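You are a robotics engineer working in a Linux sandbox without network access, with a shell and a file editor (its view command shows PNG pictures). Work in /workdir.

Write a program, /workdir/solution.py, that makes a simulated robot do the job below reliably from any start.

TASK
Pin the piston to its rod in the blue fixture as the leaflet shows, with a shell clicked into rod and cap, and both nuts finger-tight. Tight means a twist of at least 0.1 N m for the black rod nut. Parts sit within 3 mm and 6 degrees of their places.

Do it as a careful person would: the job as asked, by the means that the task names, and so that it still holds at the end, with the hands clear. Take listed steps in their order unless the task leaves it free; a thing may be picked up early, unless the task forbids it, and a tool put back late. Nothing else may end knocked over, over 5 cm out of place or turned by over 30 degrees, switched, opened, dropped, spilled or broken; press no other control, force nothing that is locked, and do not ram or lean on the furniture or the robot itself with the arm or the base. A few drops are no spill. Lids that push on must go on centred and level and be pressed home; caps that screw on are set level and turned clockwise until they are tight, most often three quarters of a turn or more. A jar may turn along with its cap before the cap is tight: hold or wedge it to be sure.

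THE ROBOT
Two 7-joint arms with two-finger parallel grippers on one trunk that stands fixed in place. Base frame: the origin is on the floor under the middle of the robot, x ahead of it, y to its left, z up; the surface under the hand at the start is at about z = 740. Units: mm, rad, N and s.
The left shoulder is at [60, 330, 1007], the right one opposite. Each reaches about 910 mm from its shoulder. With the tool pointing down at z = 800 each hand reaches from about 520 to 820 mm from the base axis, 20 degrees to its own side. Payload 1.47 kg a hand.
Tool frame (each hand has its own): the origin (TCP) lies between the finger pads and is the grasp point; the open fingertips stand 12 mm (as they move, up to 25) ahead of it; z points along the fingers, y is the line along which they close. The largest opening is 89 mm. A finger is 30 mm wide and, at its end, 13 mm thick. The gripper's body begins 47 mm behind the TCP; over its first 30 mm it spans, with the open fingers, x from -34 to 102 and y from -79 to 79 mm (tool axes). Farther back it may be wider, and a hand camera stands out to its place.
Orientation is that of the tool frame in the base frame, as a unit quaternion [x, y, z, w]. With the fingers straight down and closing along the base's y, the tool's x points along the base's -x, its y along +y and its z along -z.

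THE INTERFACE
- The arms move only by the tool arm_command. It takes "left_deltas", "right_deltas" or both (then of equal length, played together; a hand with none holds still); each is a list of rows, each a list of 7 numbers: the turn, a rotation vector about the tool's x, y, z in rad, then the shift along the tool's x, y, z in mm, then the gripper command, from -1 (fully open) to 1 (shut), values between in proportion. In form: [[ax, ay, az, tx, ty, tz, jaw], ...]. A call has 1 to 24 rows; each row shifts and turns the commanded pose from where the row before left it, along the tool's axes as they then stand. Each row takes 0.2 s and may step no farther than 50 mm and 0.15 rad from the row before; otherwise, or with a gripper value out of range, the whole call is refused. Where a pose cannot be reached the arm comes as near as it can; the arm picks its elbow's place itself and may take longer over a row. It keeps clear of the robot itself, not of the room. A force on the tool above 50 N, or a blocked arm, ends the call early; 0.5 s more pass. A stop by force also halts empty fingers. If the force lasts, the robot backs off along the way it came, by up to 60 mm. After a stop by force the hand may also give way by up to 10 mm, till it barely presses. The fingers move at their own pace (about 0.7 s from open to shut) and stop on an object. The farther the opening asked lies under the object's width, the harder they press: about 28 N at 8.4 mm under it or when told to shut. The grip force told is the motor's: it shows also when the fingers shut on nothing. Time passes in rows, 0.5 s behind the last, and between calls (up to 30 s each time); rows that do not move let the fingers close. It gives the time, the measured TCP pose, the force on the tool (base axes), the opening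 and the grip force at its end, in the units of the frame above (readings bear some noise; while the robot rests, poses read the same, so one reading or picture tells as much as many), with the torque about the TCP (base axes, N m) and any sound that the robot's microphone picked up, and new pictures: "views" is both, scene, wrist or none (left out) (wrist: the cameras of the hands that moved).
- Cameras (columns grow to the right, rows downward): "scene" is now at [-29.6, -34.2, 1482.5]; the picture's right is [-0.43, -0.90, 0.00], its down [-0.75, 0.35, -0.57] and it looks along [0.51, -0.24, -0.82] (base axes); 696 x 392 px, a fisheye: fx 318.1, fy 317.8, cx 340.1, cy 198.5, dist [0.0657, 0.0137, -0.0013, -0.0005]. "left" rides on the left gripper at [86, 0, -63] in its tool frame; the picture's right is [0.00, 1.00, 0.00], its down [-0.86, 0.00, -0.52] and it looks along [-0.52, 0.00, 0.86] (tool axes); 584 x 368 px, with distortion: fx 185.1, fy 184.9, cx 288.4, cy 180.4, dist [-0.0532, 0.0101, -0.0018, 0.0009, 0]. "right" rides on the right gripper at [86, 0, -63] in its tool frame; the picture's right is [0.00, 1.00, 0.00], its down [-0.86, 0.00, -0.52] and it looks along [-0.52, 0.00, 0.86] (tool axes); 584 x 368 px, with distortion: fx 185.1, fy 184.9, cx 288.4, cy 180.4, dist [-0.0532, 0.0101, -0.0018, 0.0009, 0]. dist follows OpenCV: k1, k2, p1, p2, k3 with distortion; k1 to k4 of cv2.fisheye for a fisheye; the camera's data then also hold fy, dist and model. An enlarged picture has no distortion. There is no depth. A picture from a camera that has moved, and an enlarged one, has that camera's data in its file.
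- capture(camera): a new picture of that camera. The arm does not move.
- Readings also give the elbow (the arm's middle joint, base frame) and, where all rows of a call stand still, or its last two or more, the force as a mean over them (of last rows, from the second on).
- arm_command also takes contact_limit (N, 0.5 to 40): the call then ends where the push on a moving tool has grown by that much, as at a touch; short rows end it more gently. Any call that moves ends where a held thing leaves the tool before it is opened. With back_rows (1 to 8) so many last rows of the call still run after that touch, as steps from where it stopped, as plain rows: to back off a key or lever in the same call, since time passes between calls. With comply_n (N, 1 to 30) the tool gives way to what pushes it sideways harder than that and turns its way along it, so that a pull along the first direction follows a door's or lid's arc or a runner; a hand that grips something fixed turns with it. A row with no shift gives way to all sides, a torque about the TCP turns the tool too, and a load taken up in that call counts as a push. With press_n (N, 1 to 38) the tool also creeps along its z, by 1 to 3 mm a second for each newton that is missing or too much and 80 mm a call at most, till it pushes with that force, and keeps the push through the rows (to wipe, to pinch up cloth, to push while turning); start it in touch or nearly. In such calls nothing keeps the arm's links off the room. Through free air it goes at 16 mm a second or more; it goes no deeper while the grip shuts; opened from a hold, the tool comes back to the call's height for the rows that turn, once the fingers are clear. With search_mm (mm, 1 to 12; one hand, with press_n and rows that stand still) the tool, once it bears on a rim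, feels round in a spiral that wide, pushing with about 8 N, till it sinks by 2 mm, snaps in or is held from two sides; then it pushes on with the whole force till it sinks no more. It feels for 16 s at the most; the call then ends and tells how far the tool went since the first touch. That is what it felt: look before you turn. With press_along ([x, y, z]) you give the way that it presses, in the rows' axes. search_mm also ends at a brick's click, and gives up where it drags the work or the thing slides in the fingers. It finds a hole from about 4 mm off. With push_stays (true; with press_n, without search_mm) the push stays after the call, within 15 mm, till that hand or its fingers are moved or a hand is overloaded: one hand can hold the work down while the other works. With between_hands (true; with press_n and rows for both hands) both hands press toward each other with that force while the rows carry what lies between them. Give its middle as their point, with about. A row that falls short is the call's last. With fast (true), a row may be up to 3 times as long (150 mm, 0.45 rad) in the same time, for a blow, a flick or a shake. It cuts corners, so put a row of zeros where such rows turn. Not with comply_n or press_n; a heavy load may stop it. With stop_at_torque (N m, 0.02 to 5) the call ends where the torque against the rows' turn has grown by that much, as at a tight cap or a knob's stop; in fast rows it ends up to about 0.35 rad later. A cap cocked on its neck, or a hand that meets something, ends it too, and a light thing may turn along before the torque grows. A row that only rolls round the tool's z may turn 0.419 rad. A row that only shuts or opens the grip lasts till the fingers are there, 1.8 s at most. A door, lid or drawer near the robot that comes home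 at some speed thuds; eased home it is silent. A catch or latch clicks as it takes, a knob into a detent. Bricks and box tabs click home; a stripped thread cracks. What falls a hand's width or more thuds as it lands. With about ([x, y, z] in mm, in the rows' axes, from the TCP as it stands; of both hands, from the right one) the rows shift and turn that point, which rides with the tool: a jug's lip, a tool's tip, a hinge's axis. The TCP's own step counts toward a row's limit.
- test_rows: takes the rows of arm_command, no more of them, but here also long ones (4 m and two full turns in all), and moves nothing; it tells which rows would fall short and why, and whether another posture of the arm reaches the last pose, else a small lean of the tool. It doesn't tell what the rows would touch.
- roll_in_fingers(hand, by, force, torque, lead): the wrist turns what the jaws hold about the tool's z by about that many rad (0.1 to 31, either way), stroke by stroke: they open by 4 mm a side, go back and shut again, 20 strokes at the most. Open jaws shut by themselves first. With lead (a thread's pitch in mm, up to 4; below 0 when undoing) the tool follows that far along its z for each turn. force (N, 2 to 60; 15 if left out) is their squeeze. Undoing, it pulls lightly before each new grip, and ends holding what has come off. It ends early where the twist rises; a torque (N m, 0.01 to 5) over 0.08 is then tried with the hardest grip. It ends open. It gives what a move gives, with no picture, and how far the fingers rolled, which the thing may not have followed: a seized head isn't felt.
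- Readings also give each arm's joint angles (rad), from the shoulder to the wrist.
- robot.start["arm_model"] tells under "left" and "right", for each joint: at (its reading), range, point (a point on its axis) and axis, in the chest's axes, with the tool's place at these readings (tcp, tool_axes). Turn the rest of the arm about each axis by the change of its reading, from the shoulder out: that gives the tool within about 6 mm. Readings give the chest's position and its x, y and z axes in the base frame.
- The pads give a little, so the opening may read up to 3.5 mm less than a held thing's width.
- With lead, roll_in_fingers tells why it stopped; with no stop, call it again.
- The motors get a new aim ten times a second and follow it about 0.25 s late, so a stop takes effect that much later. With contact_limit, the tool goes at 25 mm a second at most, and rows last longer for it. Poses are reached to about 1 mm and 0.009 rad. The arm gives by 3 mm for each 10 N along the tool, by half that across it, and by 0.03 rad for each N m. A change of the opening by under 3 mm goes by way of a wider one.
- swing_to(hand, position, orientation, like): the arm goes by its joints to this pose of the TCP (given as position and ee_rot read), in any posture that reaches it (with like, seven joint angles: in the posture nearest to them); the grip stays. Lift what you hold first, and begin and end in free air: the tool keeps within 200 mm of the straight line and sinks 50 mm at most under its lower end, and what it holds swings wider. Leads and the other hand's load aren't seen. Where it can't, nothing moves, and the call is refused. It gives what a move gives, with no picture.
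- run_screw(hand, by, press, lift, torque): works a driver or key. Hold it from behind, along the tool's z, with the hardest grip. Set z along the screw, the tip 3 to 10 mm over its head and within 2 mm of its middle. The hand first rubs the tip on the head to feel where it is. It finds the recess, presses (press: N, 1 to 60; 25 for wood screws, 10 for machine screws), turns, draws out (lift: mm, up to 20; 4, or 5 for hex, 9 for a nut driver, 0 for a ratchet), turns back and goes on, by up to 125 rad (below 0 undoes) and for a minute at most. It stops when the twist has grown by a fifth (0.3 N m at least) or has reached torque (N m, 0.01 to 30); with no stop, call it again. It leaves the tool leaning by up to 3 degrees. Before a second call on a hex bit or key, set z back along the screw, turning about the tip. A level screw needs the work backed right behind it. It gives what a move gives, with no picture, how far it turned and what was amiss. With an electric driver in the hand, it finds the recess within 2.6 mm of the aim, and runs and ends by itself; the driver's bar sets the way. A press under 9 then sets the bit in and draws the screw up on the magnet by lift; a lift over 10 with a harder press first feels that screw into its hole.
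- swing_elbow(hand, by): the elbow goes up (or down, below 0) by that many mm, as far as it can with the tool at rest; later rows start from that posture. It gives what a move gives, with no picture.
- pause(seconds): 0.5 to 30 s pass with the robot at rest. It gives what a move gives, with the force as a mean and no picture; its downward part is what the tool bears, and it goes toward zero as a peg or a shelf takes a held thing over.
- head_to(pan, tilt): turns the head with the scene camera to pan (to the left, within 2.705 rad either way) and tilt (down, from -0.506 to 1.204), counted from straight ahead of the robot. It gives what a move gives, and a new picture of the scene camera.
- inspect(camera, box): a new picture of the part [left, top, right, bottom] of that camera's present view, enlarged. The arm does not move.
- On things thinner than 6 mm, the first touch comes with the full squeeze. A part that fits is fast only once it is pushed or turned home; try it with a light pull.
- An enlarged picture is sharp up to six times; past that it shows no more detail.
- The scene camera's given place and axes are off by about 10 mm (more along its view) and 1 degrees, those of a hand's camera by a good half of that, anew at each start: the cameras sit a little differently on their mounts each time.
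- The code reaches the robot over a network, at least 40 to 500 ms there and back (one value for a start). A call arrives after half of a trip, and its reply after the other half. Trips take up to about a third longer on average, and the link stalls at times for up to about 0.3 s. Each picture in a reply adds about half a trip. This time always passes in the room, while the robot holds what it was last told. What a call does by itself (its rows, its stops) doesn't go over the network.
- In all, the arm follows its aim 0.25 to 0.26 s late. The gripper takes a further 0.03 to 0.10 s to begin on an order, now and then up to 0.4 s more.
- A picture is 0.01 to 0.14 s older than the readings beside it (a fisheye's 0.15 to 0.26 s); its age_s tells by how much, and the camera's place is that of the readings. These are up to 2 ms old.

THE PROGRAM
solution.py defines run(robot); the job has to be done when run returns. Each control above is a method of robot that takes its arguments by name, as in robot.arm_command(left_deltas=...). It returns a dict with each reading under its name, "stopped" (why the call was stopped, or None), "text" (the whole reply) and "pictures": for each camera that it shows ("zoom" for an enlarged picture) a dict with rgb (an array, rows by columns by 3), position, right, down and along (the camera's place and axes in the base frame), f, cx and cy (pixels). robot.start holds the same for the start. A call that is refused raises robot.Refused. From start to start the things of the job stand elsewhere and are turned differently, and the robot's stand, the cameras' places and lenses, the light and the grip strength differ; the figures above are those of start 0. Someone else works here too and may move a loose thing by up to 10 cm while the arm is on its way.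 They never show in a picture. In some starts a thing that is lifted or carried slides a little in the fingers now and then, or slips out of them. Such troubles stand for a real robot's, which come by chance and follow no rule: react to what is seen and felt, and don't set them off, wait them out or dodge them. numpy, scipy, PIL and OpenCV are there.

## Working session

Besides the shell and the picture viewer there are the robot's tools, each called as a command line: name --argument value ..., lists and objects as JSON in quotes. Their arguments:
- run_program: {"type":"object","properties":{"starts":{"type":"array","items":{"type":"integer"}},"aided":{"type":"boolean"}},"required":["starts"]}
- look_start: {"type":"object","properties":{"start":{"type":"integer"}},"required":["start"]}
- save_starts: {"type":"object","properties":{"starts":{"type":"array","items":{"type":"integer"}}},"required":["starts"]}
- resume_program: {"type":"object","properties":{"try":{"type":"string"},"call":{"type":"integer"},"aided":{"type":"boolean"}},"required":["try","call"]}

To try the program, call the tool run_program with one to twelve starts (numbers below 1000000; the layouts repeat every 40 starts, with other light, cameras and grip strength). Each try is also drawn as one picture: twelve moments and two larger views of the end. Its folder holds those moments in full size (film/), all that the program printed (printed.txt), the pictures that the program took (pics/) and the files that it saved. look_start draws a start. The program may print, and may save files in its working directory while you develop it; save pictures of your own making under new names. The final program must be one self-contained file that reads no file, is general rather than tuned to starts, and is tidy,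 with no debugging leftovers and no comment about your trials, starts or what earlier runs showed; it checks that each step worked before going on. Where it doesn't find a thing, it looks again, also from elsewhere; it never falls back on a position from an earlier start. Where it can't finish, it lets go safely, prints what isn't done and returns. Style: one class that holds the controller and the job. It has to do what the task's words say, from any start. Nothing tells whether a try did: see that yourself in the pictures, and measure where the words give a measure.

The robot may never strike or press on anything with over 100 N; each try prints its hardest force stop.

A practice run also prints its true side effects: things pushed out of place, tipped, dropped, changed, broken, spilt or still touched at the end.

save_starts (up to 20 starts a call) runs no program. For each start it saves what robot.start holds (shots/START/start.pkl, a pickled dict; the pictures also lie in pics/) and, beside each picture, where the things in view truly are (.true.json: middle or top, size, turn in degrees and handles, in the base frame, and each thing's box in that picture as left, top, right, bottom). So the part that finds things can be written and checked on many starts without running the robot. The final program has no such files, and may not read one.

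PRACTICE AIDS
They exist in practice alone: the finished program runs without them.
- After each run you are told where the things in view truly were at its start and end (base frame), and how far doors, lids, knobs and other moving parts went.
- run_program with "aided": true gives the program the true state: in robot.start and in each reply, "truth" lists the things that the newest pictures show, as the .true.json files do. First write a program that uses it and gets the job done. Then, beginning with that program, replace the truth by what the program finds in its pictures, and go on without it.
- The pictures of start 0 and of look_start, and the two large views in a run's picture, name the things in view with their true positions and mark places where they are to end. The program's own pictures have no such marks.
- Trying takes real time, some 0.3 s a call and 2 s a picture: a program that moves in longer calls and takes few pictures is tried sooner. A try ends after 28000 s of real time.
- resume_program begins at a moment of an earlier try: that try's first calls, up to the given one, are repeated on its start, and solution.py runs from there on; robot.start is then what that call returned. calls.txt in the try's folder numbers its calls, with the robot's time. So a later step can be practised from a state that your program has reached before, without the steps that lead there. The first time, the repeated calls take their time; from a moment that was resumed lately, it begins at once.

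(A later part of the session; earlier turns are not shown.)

```bash
cd /workdir && cat src/b_models.py; cat dev/nogrip.py dev/state.py dev/harness.py dev/t_drop.py dev/t_all.py
```

```text
# ---------------------------------------------------------------- the hand

CAMERA = shift(86, 0, -63) @ turn(Y, -31.231) @ turn(Z, 90)
WIDEST = 89.0


def fingertip(gap):
    """How far the fingertips stand ahead of the TCP at this opening."""
    return np.sqrt(54.7 ** 2 - (gap / 2 - 9.2) ** 2) - 30.1


@lru_cache(maxsize=None)
def hand_boxes(gap):
    y, tip = gap / 2, fingertip(gap)
    return blocks([
        *block_pair(-15.3, 15.3, y, y + 7.1, tip - 42, tip),
        *block_pair(-8, 8, y + 6, y + 14, tip - 42, tip - 7),
        *block_pair(-15, 15, y + 3, y + 19, tip - 47, tip - 37, margin=1),
        *block_pair(-15, 15, y + 3, y + 28, tip - 64, tip - 47, margin=2),
        *block_pair(-8, 8, 52, 79, -85, -38, margin=3),
        block(-22, 22, -54, 54, -75, -45, margin=3), block(-30, 30, -54, 54, -110, -75, margin=3),
        block(-36, 36, -54, 54, -150, -110, margin=3),
        block(-57, -30, -16, 16, -122, -80, margin=4),
        block(-14, 14, -16, 16, -28, 2, frame((83.5, 0, -70)) @ turn(Y, -38), margin=5),
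        block(-6, 6, -6, 6, -70, 0, frame((88, 0, -88)) @ turn(Y, 54), margin=4)])


@lru_cache(maxsize=64)
def finger_shapes(gap):
    """The finger plates, to be seen, and all of the hand that can hide things from its camera."""
    y, tip = gap / 2, fingertip(gap)

    def plate(half, back, short, corner, y0, y1):
        end = tip - short
        return prism([(-half, tip - back), (half, tip - back), (half, end - corner), (half - corner, end),
                      (corner - half, end), (-half, end - corner)], Y, y + y0, y + y1)

    plates = mirrored([plate(15.7, 39.4, 0, 2.2, 2.15, 7.15), plate(14.63, 38.3, 1.1, 1.9, 0.16, 2.15),
                       plate(7.5, 39.4, 7.2, 4, 7.15, 14.1)], Y)
    links = mirrored([cuboid(-16, 16, y + 1, y + 30, tip - 66, tip - 35), cuboid(-9, 9, 50, 80, -85, -37)], Y)
    links.append(cuboid(-24, 24, -56, 56, -80, -43))
    around = mirrored([cuboid(-16.1, 16.1, y - 0.2, y + 7.7, tip - 42, tip + 0.4),
                       cuboid(-8.5, 8.5, y + 6, y + 14.6, tip - 42, tip - 6.7)], Y)
    return Record(plates=mesh(plates), links=mesh(links), whole=mesh(around + links))


# ---------------------------------------------------------------- the bench, in the fixture's frame
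# Its origin lies on the table under the assembled rod; x runs along the pin, toward the upright.

TABLE = 739.3
MAT = (-285, 110, -204, 235)
HOLDER = shift(-140, -100.5)
PISTON_SEAT, PIN_SEAT, ROD_SEAT = shift(0.8, 0, 3.6), shift(1.5, 0, 31.4), shift(z=153.3)
ROD_LENGTH, STUD_SPREAD, STUD_LENGTH, CAP_HEIGHT = 122.0, 32.0, 40.9, 26.5
SHELL_DEPTH = 13.3          # so deep do the shut fingertips go into a shell's hollow
PITCH, THREAD = 1.25, 8.4   # a nut slips onto its stud until it is so far above the cap

FIXTURE = Record(
    shape=mesh([
        *mirrored([cuboid(-16.7, 39.7, 24.2, 37.6, 126.25, 135.45),
                   *mirrored([prism([(10.5, 135.45), (17.15, 135.45), (17.15, 143.5), (13.35, 143.5), (10.5, 139.45)],
                                    Y, 25, 38.1)], X),
                   prism([(-35.9, 42), (-16.2, 36.55), (30, 36.55), (30, 46.2), (-35.9, 46.2)], Z, 3.2, 13)], Y),
        cuboid(-41.2, 72, -58.2, 58.2, 0, 3.2), prism([(-60.15, 0), (-41.2, 0), (-41.2, 3.2)], Y, -40.3, 40.3),
        cuboid(39.7, 55.2, -37.6, 37.6, 3.2, 135.45), cuboid(29.75, 39.7, -11.7, 11.7, 23.1, 42.6),
        cuboid(39.6, 39.7, -30.2, 30.2, 79.4, 100.05)]),
    boxes=blocks([block(-60.5, 72.5, -58.5, 58.5, 0, 3.3), block(39.7, 55.5, -38, 38, 0, 135.5),
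                  block(29.5, 40, -12, 12, 23, 45), *block_pair(-17, 40, 24, 38, 126, 135.5),
                  *block_pair(-17.3, 17.3, 24, 38, 135, 143.5), *block_pair(-36.5, 30, 36.5, 46.5, 0, 12.8)]))

PIN_HOLDER = Record(
    shape=mesh([cuboid(-12, 12, -26, 26, 0, 5), cuboid(-12, 12, -9.5, 9.5, 5, 24.7)]),
    boxes=blocks([block(-12, 12, -26, 26, 0, 8), block(-12, 12, -10.5, 10.5, 0, 24.7)]))

SURROUNDINGS = blocks([
    block(-297, 400, -400, 900, -100, 0),                                  # table
    block(-900, 600, -400, -227, -100, 900),                               # side wall
    block(121, 400, -400, 900, 0, 85),                                     # ledge
    block(0, 100, -400, 900, -20, 500, shift(128, 0, 85) @ turn(Y, 35)),   # leaflets
    block(41, 125, 278, 900, 0, 118), block(-52, 6, 337, 900, 0, 50),      # next station
    block(-48, -16, 318, 340, 0, 8), block(-292, -78, 277, 900, 0, 16)])


# ---------------------------------------------------------------- the parts
# In each part's frame x runs along its bore (the nut's runs along z) and z points up as it stands in the fixture;
# cap and shell are drawn hollow side up.

def grips(closing, width, centre, tilts, depths, cost=0.0, name=''):
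    """Grips that close along an axis on a centre, tilted about that axis, with the tips so deep past the centre."""
    found = []
    for tilt in tilts:
        for rank, depth in enumerate(depths):
            for side in (0, 180):
                pose = (frame(centre) @ closing @ hand_axes(0, tilt) @ turn(Z, side)
                        @ shift(z=depth - fingertip(width)))
                found.append(Record(pose=pose, width=width, opening=min(WIDEST, width + 11.0),
                                    cost=cost + 0.4 * rank, name=name))
    return found


def corner_grips(closing, width, point, tilts, cost, ahead=8):
    """Tilted grips for things that lie low: the lower corners of the fingertips come down beside the point."""
    found = []
    for tilt in tilts:
        along = ahead * np.cos(np.radians(tilt)) * np.sign(tilt), 0, 15 * abs(np.sin(np.radians(tilt)))
        found += grips(closing, width, point + apply(closing, along), (tilt,), (0,), cost)
    return found


def turned_back(rest, offered):
    """Grips that were laid out for a part resting another way up, in the part's own frame."""
    return [Record(**{**vars(grip), 'pose': inv(rest) @ grip.pose}) for grip in offered]


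def resting(shape, rotation, height=0):
    """The pose in which the shape, turned this way, has its lowest point at that height."""
    return shift(z=height - apply(rotation, shape.points)[:, Z].min()) @ rotation


def part_kind(pieces, boxes, rests, offered, falls=(), symmetry=(0, 180), colour='steel', spots=4):
    """A kind of part, with those of the offered grips for which the hand stays clear of the part itself.

    rests are the ways in which it can be laid down, the right one first; falls are others in which it may land.
    """
    boxes = blocks(boxes)
    fitting = [grip for grip in offered
               if clearance(grip.pose @ np.array([shift(z=-back) for back in (0, 20, 40)]),
                            hand_boxes(grip.opening), boxes).min() > 1]
    shape = mesh(pieces)
    low, high = shape.points.min(0), shape.points.max(0)
    return Record(shape=shape, boxes=boxes, grips=fitting, symmetry=np.array([turn(Z, a) for a in symmetry]),
                  rests=[resting(shape, rest) for rest in rests], falls=[resting(shape, fall) for fall in falls],
                  middle=(low + high) / 2, size=norm(high - low), colour=colour, spots=spots)


def joined(kind, other, pose):
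    """The kind of part that results when another is fixed to it in that pose."""
    shape = mesh([(kind.shape.points, kind.shape.faces), (apply(pose, other.shape.points), other.shape.faces)])
    boxes = gather([(kind.boxes, np.eye(4)), (other.boxes, pose)])
    return Record(**{**vars(kind), 'shape': shape, 'boxes': boxes, 'colour': 'both'})


def headings(kind, rest, step):
    """The turns about the vertical that give a part, resting this way, all of its different poses."""
    span = 360 / len(kind.symmetry) if abs(rest[Z, Z]) > 0.9 else 360
    return np.linspace(0, span, int(np.ceil(span / step)), endpoint=False)


def settled(kind, pose, level):
    """The pose set exactly flat on a level surface, if the part rests on that."""
    up = pose[Z, :3].round()
    if norm(up - pose[Z, :3]) > 0.15 or abs(apply(pose, kind.shape.points)[:, Z].min() - level) > 4:
        return pose
    return resting(kind.shape, pose @ twist(np.r_[0, 0, 0, np.cross(up, pose[Z, :3])]), level)


ALONG_X, ALONG_Y = turn(Z, 90), np.eye(4)
UPRIGHT, ON_FACE, OVERTURNED, ON_SIDE = np.eye(4), turn(Y, 90), turn(Y, 180), turn(X, 103)
ALL_ROUND = range(-180, 180, 10)


def piston_kind():
    crown = lathe([(0.1, 0), (36, 0), (36, 15.65), (28.85, 15.65), (28.85, 11.15), (0.1, 11.15)], Z, count=36)
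    skirts = mirrored([tube(32.2, 36, 15.65, 49.4, Z, arc=(48.2, 131.8), count=10)], Y)
    bosses = mirrored([tube(9.45, 14.5, 10.8, 28.9, X, (0, 27.6)),
                       *mirrored([cuboid(19.6, 23.25, 11, 26, 11.15, 43.5)], Y)], X)
    boxes = [block(-36, 36, -9.7, 9.7, 0, 16, turn(Z, a)) for a in range(0, 180, 30)]
    boxes += [block(-24, 24, -36, 36, 16, 49.5), block(-30.5, 30.5, -14.5, 14.5, 16, 42.5)]
    offered = grips(ALONG_Y, 72, (0, 0, 34), ALL_ROUND, (13, 9), name='skirts')
    for angle in (-30, -15, 15, 30):
        offered += grips(turn(Z, angle), 72, (0, 0, 34), range(-45, 46, 15), (18, 12), cost=1.5)
    for angle in range(45, 136, 15):
        offered += grips(turn(Z, angle), 72, (0, 0, 10), (-30, -15, 0, 15, 30), (3, -2), cost=2.5)
    offered += grips(ALONG_X, 72, (0, 0, 6), range(45, 316, 15), (8,), cost=3)
    for grip in offered:
        grip.opening = 87.0
    return part_kind([crown, *skirts, *bosses], boxes, [UPRIGHT], offered)


def rod_kind():
    def arc(radius, angle):
        return radius * np.cos(angle), -radius * np.sin(angle)

    corner = np.arcsin(17.6 / 29)
    pairs = [((22, 0), (39.7, 0)), (arc(22, corner / 3), (39.7, -17.6)), (arc(22, corner * 2 / 3), (31, -17.6))]
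    pairs += [(arc(22, a), arc(29, a)) for a in np.linspace(corner, np.pi / 2, 6)]
    pairs += [((-a[0], a[1]), (-b[0], b[1])) for a, b in pairs[-2::-1]]
    stud = post([(3.6, 0), (3.6, STUD_LENGTH - 1), (2.8, STUD_LENGTH)], (0, STUD_SPREAD), 12)
    pieces = [band(pairs, 9.65), tube(9.6, 13.55, -9.4, 9.4, X, (0, -122), count=20), *mirrored([stud], Y),
              prism([(-13.2, -23), (13.2, -23), (8.2, -116), (-8.2, -116)], X, -6.1, 6.1)]
    boxes = [*block_pair(-10, 10, 22, 40, -18, 0), block(-10, 10, -22, 22, -29, -21),
             block(-6.7, 6.7, -12.7, 12.7, -109, -29), block(-9.5, 9.5, -13.5, 13.5, -135.5, -108.5),
             *block_pair(-4, 4, 28, 36, 0, STUD_LENGTH)]
    offered = grips(ALONG_Y, 80, (0, 0, -9), [s * t for t in range(40, 145, 5) for s in (1, -1)], (8, 4, 1),
                    name='ends')
    offered += grips(ALONG_Y, 23, (0, 0, -52), [s * t for t in range(30, 160, 10) for s in (1, -1)], (8, 4, 0),
                     cost=0.5)
    offered += grips(ALONG_X, 12.2, (0, 0, -52), range(46, 107, 15), (8,), cost=2.5)
    return part_kind(pieces, boxes, [ON_FACE], offered, falls=[turn(X, -76)])


def cap_kind():
    bore = [(22 * np.cos(a), -22 * np.sin(a)) for a in np.linspace(0, np.pi, 17)]
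    pairs = [((y, z), (y, -28.15 if abs(y) < 21.9 else -CAP_HEIGHT)) for y, z in [(39.4, 0), *bore, (-39.4, 0)]]
    holes = [post([(4.4, z - 0.05), (4.4, z + 0.05)], (0, STUD_SPREAD)) for z in (0, -CAP_HEIGHT)]
    boxes = [*block_pair(-10, 10, 22, 40, -CAP_HEIGHT, 0), block(-10, 10, -22, 22, -29, -21)]
    offered = grips(ALONG_Y, 80, (0, 0, -11), range(-70, 71, 10), (9, 4, 0))
    offered += grips(ALONG_Y, 80, (0, 0, -18), range(80, 281, 10), (9, 4, 0))
    offered += grips(ALONG_X, 20, (0, 0, -20), (-20, 0, 20), (7, 2), cost=0.5)
    offered += corner_grips(ALONG_X, 20, (0, 28, -23), range(-60, 61, 10), 2)
    offered += grips(ALONG_X, 20, (0, 0, -20), (160, 180, 200), (10, 5))
    offered += grips(turn(X, 90), CAP_HEIGHT, (0, 29, -CAP_HEIGHT / 2), (70, 90, 110, -70, -90, -110), (3,), cost=6)
    return part_kind([band(pairs, 10), *mirrored(holes, Y)], boxes, [UPRIGHT, ON_FACE, OVERTURNED], offered, spots=6)


def shell_kind():
    offered = grips(ALONG_X, 17, (0, 0, -20.4), (0,), (0,), name='edges')
    offered += corner_grips(ALONG_X, 17, (0, 0, -20.4), (15, 30, 45), 1)
    offered += grips(ALONG_Y, 43, (0, 0, -3), range(-45, 46, 15), (7, 3), cost=2.5)
    offered += turned_back(ON_FACE, corner_grips(ALONG_Y, 43, (0, 0, -5), range(-70, 71, 10), 2.5, ahead=12))
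    offered += grips(ALONG_X, 17, (0, 0, -20.4), range(120, 241, 10), (4,), cost=2.5)
    return part_kind([tube(19.7, 21.62, -8.45, 8.45, X, arc=(181, 359), count=20)],
                     [block(-8.5, 8.5, -21.7, 21.7, -21.7, 0)], [UPRIGHT, ON_FACE, OVERTURNED], offered, colour='copper')


def pin_kind():
    body = lathe([(5.8, -28.2), (7.8, -28.2), (9, -27), (9, 27), (7.8, 28.2), (5.8, 28.2)], X)
    offered = grips(ALONG_Y, 18, (0, 0, 0), (-30, 0, 30), (7, 2, -1), cost=1)
    offered += corner_grips(ALONG_X, 56.4, (0, 0, -5), range(0, 51, 5), 1.5)
    for tilt in range(10, 65, 5):
        for aside in (8, 12):
            centre = apply(shift(-18) @ hand_axes(0, tilt), (-aside, 0, 0))
            offered += grips(ALONG_Y, 18, centre, (tilt,), (4,), name='end')
    return part_kind([body], [block(-28, 28, -9, 9, -9, 9)], [UPRIGHT], offered)


def pin_pushes():
    """Ways of pushing the pin's near end with a corner of the shut fingertips."""
    return [Record(pose=shift(-28, 0, -1) @ hand_axes(0, tilt) @ shift(-14.3, 0, 0.7 - fingertip(0)) @ turn(Z, side),
                   width=0.0, opening=0.0, cost=abs(tilt - 40) / 20) for tilt in range(20, 65, 5) for side in (0, 180)]


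def presses(depth):
    """Ways of pressing down with the shut fingertips, so far under a part's origin."""
    return [Record(pose=shift(z=-depth) @ hand_axes(azimuth, 0) @ shift(z=-fingertip(0)), width=0.0, opening=0.0,
                   cost=0.0) for azimuth in (90, -90)]


def nut_kind():
    pieces = [post([(8.4, 0), (8.4, 2.1)], count=20), post([(7.42, 2.1), (7.42, 10.55)], count=6),
              post([(4.4, 10.5), (4.4, 10.6)]), post([(4.4, -0.05), (4.4, 0.05)])]
    offered = []
    for angle in range(-24, 25, 8):
        offered += grips(turn(Z, angle), 13, (0, 0, 4.5), (0,), (0,), cost=abs(angle) / 10, name='flats')
        offered += corner_grips(turn(Z, angle), 13, (0, 0, 2.5), range(15, 61, 9), 1 + abs(angle) / 10)
    for rest, point in ((ON_SIDE, (0, -1, -5.5)), (OVERTURNED, (0, 0, -8))):
        offered += turned_back(rest, corner_grips(ALONG_X, 16.8, point, range(-45, 46, 15), 2.5, ahead=11))
    return part_kind(pieces, [block(-8.5, 8.5, -8.5, 8.5, 0, 2.2), block(-7.5, 7.5, -7, 7, 0, 10.5)],
                     [UPRIGHT, OVERTURNED, ON_SIDE], offered, symmetry=range(0, 360, 60), spots=12)
exec(open('/workdir/dev/state.py').read())
import glob
CASES=[('030_start5','rod'),('030_start12','shell'),('030_start21','pin'),('030_start32','pin')]
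def case(run,name):
    L=sorted(glob.glob(f'/workdir/runs/{run}/state_trouble*.pkl'),key=lambda p:int(p.split('trouble')[1][:-4]))
    j=from_state(run,L[-2].split('state_')[1][:-4]); 
    part=j.spare(name)
    if name=='shell': part=max((p for p in j.loose() if p.name==name),key=lambda p:p.pose[0,3])
    return j,part
if __name__=='__main__':
  for run,name in CASES:
    j,part=case(run,name)
    print(run,j.bench[:2,3].round(),name,deg6(inv(j.bench)@part.pose).round(), 'z row',part.pose[2,:3].round(2))
    fixed=j.obstacles(without=j.loose())
    G=part.kind.grips; holds=(part.kind.symmetry@np.array([g.pose for g in G])[:,None]); n=holds.shape[1]
    T=(part.pose@holds).reshape(-1,4,4); op=np.repeat([g.opening for g in G],n); w=np.repeat([g.width for g in G],n)
    ways=np.stack([T@shift(z=-STANDOFF),T,shift(z=LIFT)@T],1)
    table,others=(Record(pose=fixed.pose[s], half=fixed.half[s]) for s in (np.s_[:1], np.s_[1:]))
    rows=[]
    for i in range(len(T)):
        h=hand_boxes(op[i]); a=clearance(T[i:i+1],h,table,far=10)[0]
        if a<-1: continue
        b=clearance(T[i:i+1],h,others,far=30)[0]; c=clearance(densify(ways[i:i+1,:2],10)[0],h,others,far=30).min(); d=clearance(densify(ways[i:i+1,1:],10)[0],hand_boxes(w[i]),others,far=30).min()
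        e=best_postures(j.arm,ways[i:i+1],fixed,j.joints(),0.05)[0][0] if min(b,c,d)>-6 else np.nan
        rows.append((min(a,b,c,d),f'{desc(T[i])} w{w[i]} table {a:.1f} at {b:.1f} in {c:.1f} up {d:.1f} arm {e:.1f}'))
    for r in sorted(rows,reverse=True)[:9]: print('   ',r[1])
exec(open('/workdir/dev/off.py').read())
def from_state(run,label,q=None):
    """offline job in the state of a snapshot"""
    st=pickle.load(open(f'/workdir/runs/{run}/state_{label}.pkl','rb')); s=int(run.split('start')[1])
    j=Off(Fake(s%40)); j.bench=st['bench']; P=list(j.parts)
    for h,p,T in st['joins']: j.join(P[h],P[p],T)
    for n,_,T,place in st['parts']: P[n].pose,P[n].place=T,place
    j.surveyed=True
    j.robot.q=np.array(st['q'] if q is None else q); j.robot.gap=89 if not st['held'] else st['held'][2]['width']
    if st['held']:
        n,T,g=st['held']; j.held=P[n]; j.held.in_hand=T; j.grip=Record(**g); j.robot.width=j.grip.width; j.jaw=1.
    j.reply={**j.reply,**j.robot.rep()}; j.aimed=j.tool()
    return j


# ================================================================ DEV HARNESS
import pickle, time, base64, zlib, traceback
np.set_printoptions(precision=2, suppress=True, linewidth=200)
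import builtins
TRACE = open('trace.txt', 'w')
def print(*a, **k):
    builtins.print(*a, file=TRACE, flush=True)
def tell(*a):
    print(*a); builtins.print(*a)
def d6(T):
    w = untwist(T); return np.r_[w[:3], np.degrees(w[3:])]
TRUE_NAMES = {'piston':'piston','connecting rod':'rod','piston pin':'pin','rod cap':'cap','bearing shell':'shell','black rod nut':'nut'}
def desc(T):
    z=T[:3,2]; x=T[:3,0]; return f"t{np.degrees(np.arccos(np.clip(-z[2],-1,1))):.0f}a{np.degrees(np.arctan2(z[1],z[0])) if z[2]>-.999 else np.degrees(np.arctan2(x[1],x[0])):.0f}{'U' if x[2]>-.01 else 'D'}"
class Dev(PistonJob):
    ncall = 0
    log = []
    quiet = False
    def call(self, control, **a):
        t0 = time.process_time()
        try:
            r = super().call(control, **a)
        except self.robot.Refused as e:
            print('   REFUSED', control, e, {k: np.array(v).round(3).tolist() for k, v in a.items() if k in ('position', 'orientation', 'like')}, 'from', self.joints(), self.reading()[:3, 3]); raise
        self.ncall += 1
        if control == 'roll_in_fingers' and not hasattr(self, 'kk'): self.kk = 1; print(list(r), r['stopped'])
        if 'truth' in r: self.truth = r['truth']
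        if control in ('inspect', 'capture'):
            pic = r['pictures']['zoom' if control == 'inspect' else a['camera']]
            self.log.append(dict(n=self.ncall, pic={k: v for k, v in pic.items() if k != 'rgb'}, gap=self.gap(), tag=getattr(self, 'tag', ''), truth=r.get('truth'),
                                 correction=self.correction, bench=self.bench, reading=self.reading(), q=self.joints(),
                                 parts=[(p.name, p.pose, p.in_hand if p is self.held else None, p.place) for p in self.parts]))
            print(f'  [{self.ncall}] {control} {getattr(self, "tag", "")}')
        else:
            rows = a.get('right_deltas') or a.get('left_deltas') or []
            o = {k: v for k, v in a.items() if 'deltas' not in k and k not in ('hand', 'position', 'orientation', 'like')}
            T = self.tool() if self.bench is None else inv(self.bench) @ self.tool()
            extra = ''
            if control == 'swing_to': extra = f"dq {abs(self.joints() - a.get('like', 0)).max():.2f} q {self.joints()}"
            txt = r.get('text', '')
            notes = [l for l in txt.split('\n') if l and not l.startswith(('time', 'left_', 'right_', 'chest', 'head', 'right joints allow', 'left joints allow'))]
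            print(f"  [{self.ncall}] t{r['time']:.0f} {control[:5]} n{len(rows)} {o or ''} at {T[:3, 3]} F{np.array(r['right_force'])} M{np.array(r['right_torque'])} gap {r['right_finger_gap']} {extra} {' | '.join(notes).replace('the force on the tool changed by as much as was asked', 'TOUCH').replace('(right hand)', '')[:500]}")
        return r
    def glide(self, target):
        super().glide(target); print('   glide err', d6(inv(frame(target[:3, 3])) @ self.tool() @ inv(target) @ frame(target[:3, 3])))
    def feel(self, target, limit, step=1.5):
        r = super().feel(target, limit, step)
        if self.held and (r or step < 4): print('>> felt', r, self.held.name, d6(inv(self.bench) @ self.load()))
        return r
    def measure(self, part, spread, *a, **k):
        self.tag = ('wide ' if k.get('reach') else 'hand ' if part is self.held else 'see ') + part.name
        pose = self.load() if part is self.held else part.pose
        r = super().measure(part, spread, *a, **k)
        ref = self.tool() if part is self.held else frame(pose[:3, 3], self.bench[:3, :3])
        self.log[-1]['fit'] = r.pose; self.log[-1]['part'] = [i for i, p in enumerate(self.parts) if p is part][0]
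        print(f'>> {self.tag} share {r.share:.2f} n{r.count} change', d6(inv(ref) @ r.pose @ inv(pose) @ ref), 'at', d6(inv(self.bench) @ r.pose), self.true(part.name))
        return r
    def attempt(self, step):
        label = getattr(step, '__name__', '').strip('<>') + str(8 - len(self.parts) + sum(bool(p.place) for p in self.parts))
        self.label = label
        if self.bench is not None: self.snapshot(label)
        r = super().attempt(step)
        if step == self.get_ready: print('correction', d6(self.correction), 'bench', d6(self.bench))
        if not r: tell('gave up', label)
        return r
    def distrust_grip(self):
        super().distrust_grip()
        if self.bench is not None: self.snapshot(f'trouble{self.ncall}')
    def true(self, name):
        return [(apply(inv(self.bench), t['centre']).round(1).tolist(), t['yaw'], t['tilt']) for t in getattr(self, 'truth', None) or [] if TRUE_NAMES.get(t['name']) == name]
    def survey(self):
        self.tag = 'over'; r = super().survey()
        print('>> survey', ' '.join(p.name + ' MISSING' if p.pose is None else f"{p.name}{apply(inv(self.bench) @ p.pose, p.kind.middle).round()}{'' if p.pose[2, 2] > .9 or p.name == 'rod' else '(TURNED)'}" for p in self.parts if not p.place))
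        return r
    def hunt(self, part, views):
        t0 = time.process_time(); T = super().hunt(part, views)
        pickle.dump(dict(part=part.number, parts=[(p.number, p.name, p.pose, p.place) for p in self.parts], joins=self.joins, bench=self.bench, last=len(self.log), lookouts=list(views), found=T), open(f'hunt_{self.ncall}_{part.number}.pkl', 'wb'))
        print('HUNT', part.name, None if T is None else (apply(inv(self.bench) @ T, part.kind.middle).round(), d6(inv(self.bench) @ T)[3:].round()), f'{time.process_time() - t0:.0f}s')
        return T
    def plan(self, part, *a, **k):
        t0 = time.process_time(); r = super().plan(part, *a, **k)
        print('>> plan', part.name, r and f"cost {r.cost:.1f} {r.grip.name} {desc(r.way[1])} -> {'LAY' + str(d6(inv(self.bench) @ r.laying[-1])) if r.laying is not None else desc(r.put[-2])}", f'{time.process_time() - t0:.1f}s')
        return r
    def sight_fixture(self):
        self.tag = 'fix'; return super().sight_fixture()
    def sight_fingers(self):
        self.tag = 'fingers'; v, r = super().sight_fingers(); print('share', r.share, r.count, d6(inv(v.tool) @ r.pose)); return v, r
    def snapshot(self, label):
        state = dict(correction=self.correction, bias=self.biases, bench=self.bench, jaw=self.jaw, ncall=self.ncall, arm=vars(self.arm),
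                     lens={k: v for k, v in self.lens.items() if k != 'rgb'}, parts=[(p.number, p.name, p.pose, p.place) for p in self.parts], joins=self.joins,
                     held=self.held and (self.held.number, self.held.in_hand, vars(self.grip)), way_out=self.way_out, q=self.joints())
        pickle.dump(state, open(f'state_{label}.pkl', 'wb')); print('== snapshot', label, 'call', self.ncall)
    joins = ()
    def join(self, host, part, pose):
        self.joins = (*self.joins, (host.number, part.number, pose)); super().join(host, part, pose)
    def dump(self):
        pickle.dump(self.log, open('log.pkl', 'wb'))
def restore(robot, path):
    st = pickle.load(open('/workdir/runs/' + path + '.pkl', 'rb'))
    s0 = pickle.load(open('/workdir/shots/0/start.pkl', 'rb'))
    now = dict(robot.start)
    class R:
        Refused = robot.Refused
        start = {**s0, **{k: v for k, v in now.items() if k != 'pictures'}}
        def __getattr__(self, k): return getattr(robot, k)
    j = Dev(R()); j.arm = Record(**st['arm']); j.lens = dict(st['lens'], rgb=s0['pictures']['right']['rgb'])
    j.correction, j.biases, j.bench, j.jaw, j.ncall = st['correction'], st['bias'], st['bench'], st['jaw'], st['ncall']
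    put_back(j, st); j.aimed = j.tool()
    return j
def put_back(j, st):
    P = list(j.parts)
    for h, p, T in st['joins']: j.join(P[h], P[p], T)
    for n, _, T, place in st['parts']: P[n].pose, P[n].place = T, place
    j.surveyed = True; j.way_out = st['way_out']
    if st['held']:
        n, T, g = st['held']; j.held = P[n]; j.held.in_hand = T; j.grip = Record(**g)
TRIES = 9
class Stress(Dev):
    fuse = None; P = 0.45
    def __init__(self, robot):
        super().__init__(robot); self.dice = np.random.default_rng(int(time.time() * 1e3) % 2**31); self.seen = {}
    def grasp(self, part, grip):
        super().grasp(part, grip)
        self.fuse = self.dice.uniform(0.3, 13) if self.dice.random() < dict(nut=0.55, shell=0.45).get(part.name, 0.33) else None
    def tidy_up(self):
        super().tidy_up()
        self.lost = getattr(self, 'lost', 0) + 1 if any(p.pose is None for p in self.parts) else 0
        if self.lost >= 3: raise KeyError('lost for good')
    def release(self):
        self.fuse = None; super().release()
    def call(self, control, **a):
        rows = a.get('right_deltas'); drop = False
        if self.held and self.fuse is not None and 'contact_limit' not in a and 'press_n' not in a and control in ('arm_command', 'swing_to'):
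            cost = 1.0 if rows is None else 0.2 * len(rows) + 0.5
            if self.fuse < cost:
                drop = True
                if rows: a['right_deltas'] = rows[:max(1, int(self.fuse / 0.2))]
            self.fuse -= cost
        r = super().call(control, **a)
        if drop:
            self.fuse = None; print('DROP', self.held.name, d6(inv(self.bench) @ self.load()))
            super().call('arm_command', right_deltas=[[0, 0, 0, 0, 0, 0, max(-1, 1 - (self.grip.width + 25) / 44.5)]])
            r = super().call('arm_command', right_deltas=[[0, 0, 0, 0, 0, 0, 1]]); self.dropped = self.held.name
        if control == 'inspect':
            for t in r.get('truth') or []:
                if t['name'] in TRUE_NAMES: self.seen[TRUE_NAMES[t['name']], tuple(np.round(np.array(t['centre']) / 3))] = t
        return r
    def survey(self):
        self.seen = {}; r = super().survey()
        if getattr(self, 'dropped', None):
            print('LANDED', self.dropped, [(apply(inv(self.bench), t['centre']).round().tolist(), t['yaw'], t['tilt']) for (n, _), t in self.seen.items() if n == self.dropped]); self.dropped = None
        return r
def run(robot):
    j = Stress(robot); t0 = time.time()
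    try: j.work()
    except Exception as e:
        print(traceback.format_exc()); tell(repr(e))
    j.dump(); print('wall', time.time() - t0, 'cpu', time.process_time())
TRIES = 5
def run(robot):
    j = Dev(robot); t0 = time.time()
    try: j.work()
    except Exception as e:
        print(traceback.format_exc()); tell(repr(e))
    j.dump(); print('wall', time.time() - t0, 'cpu', time.process_time())
```

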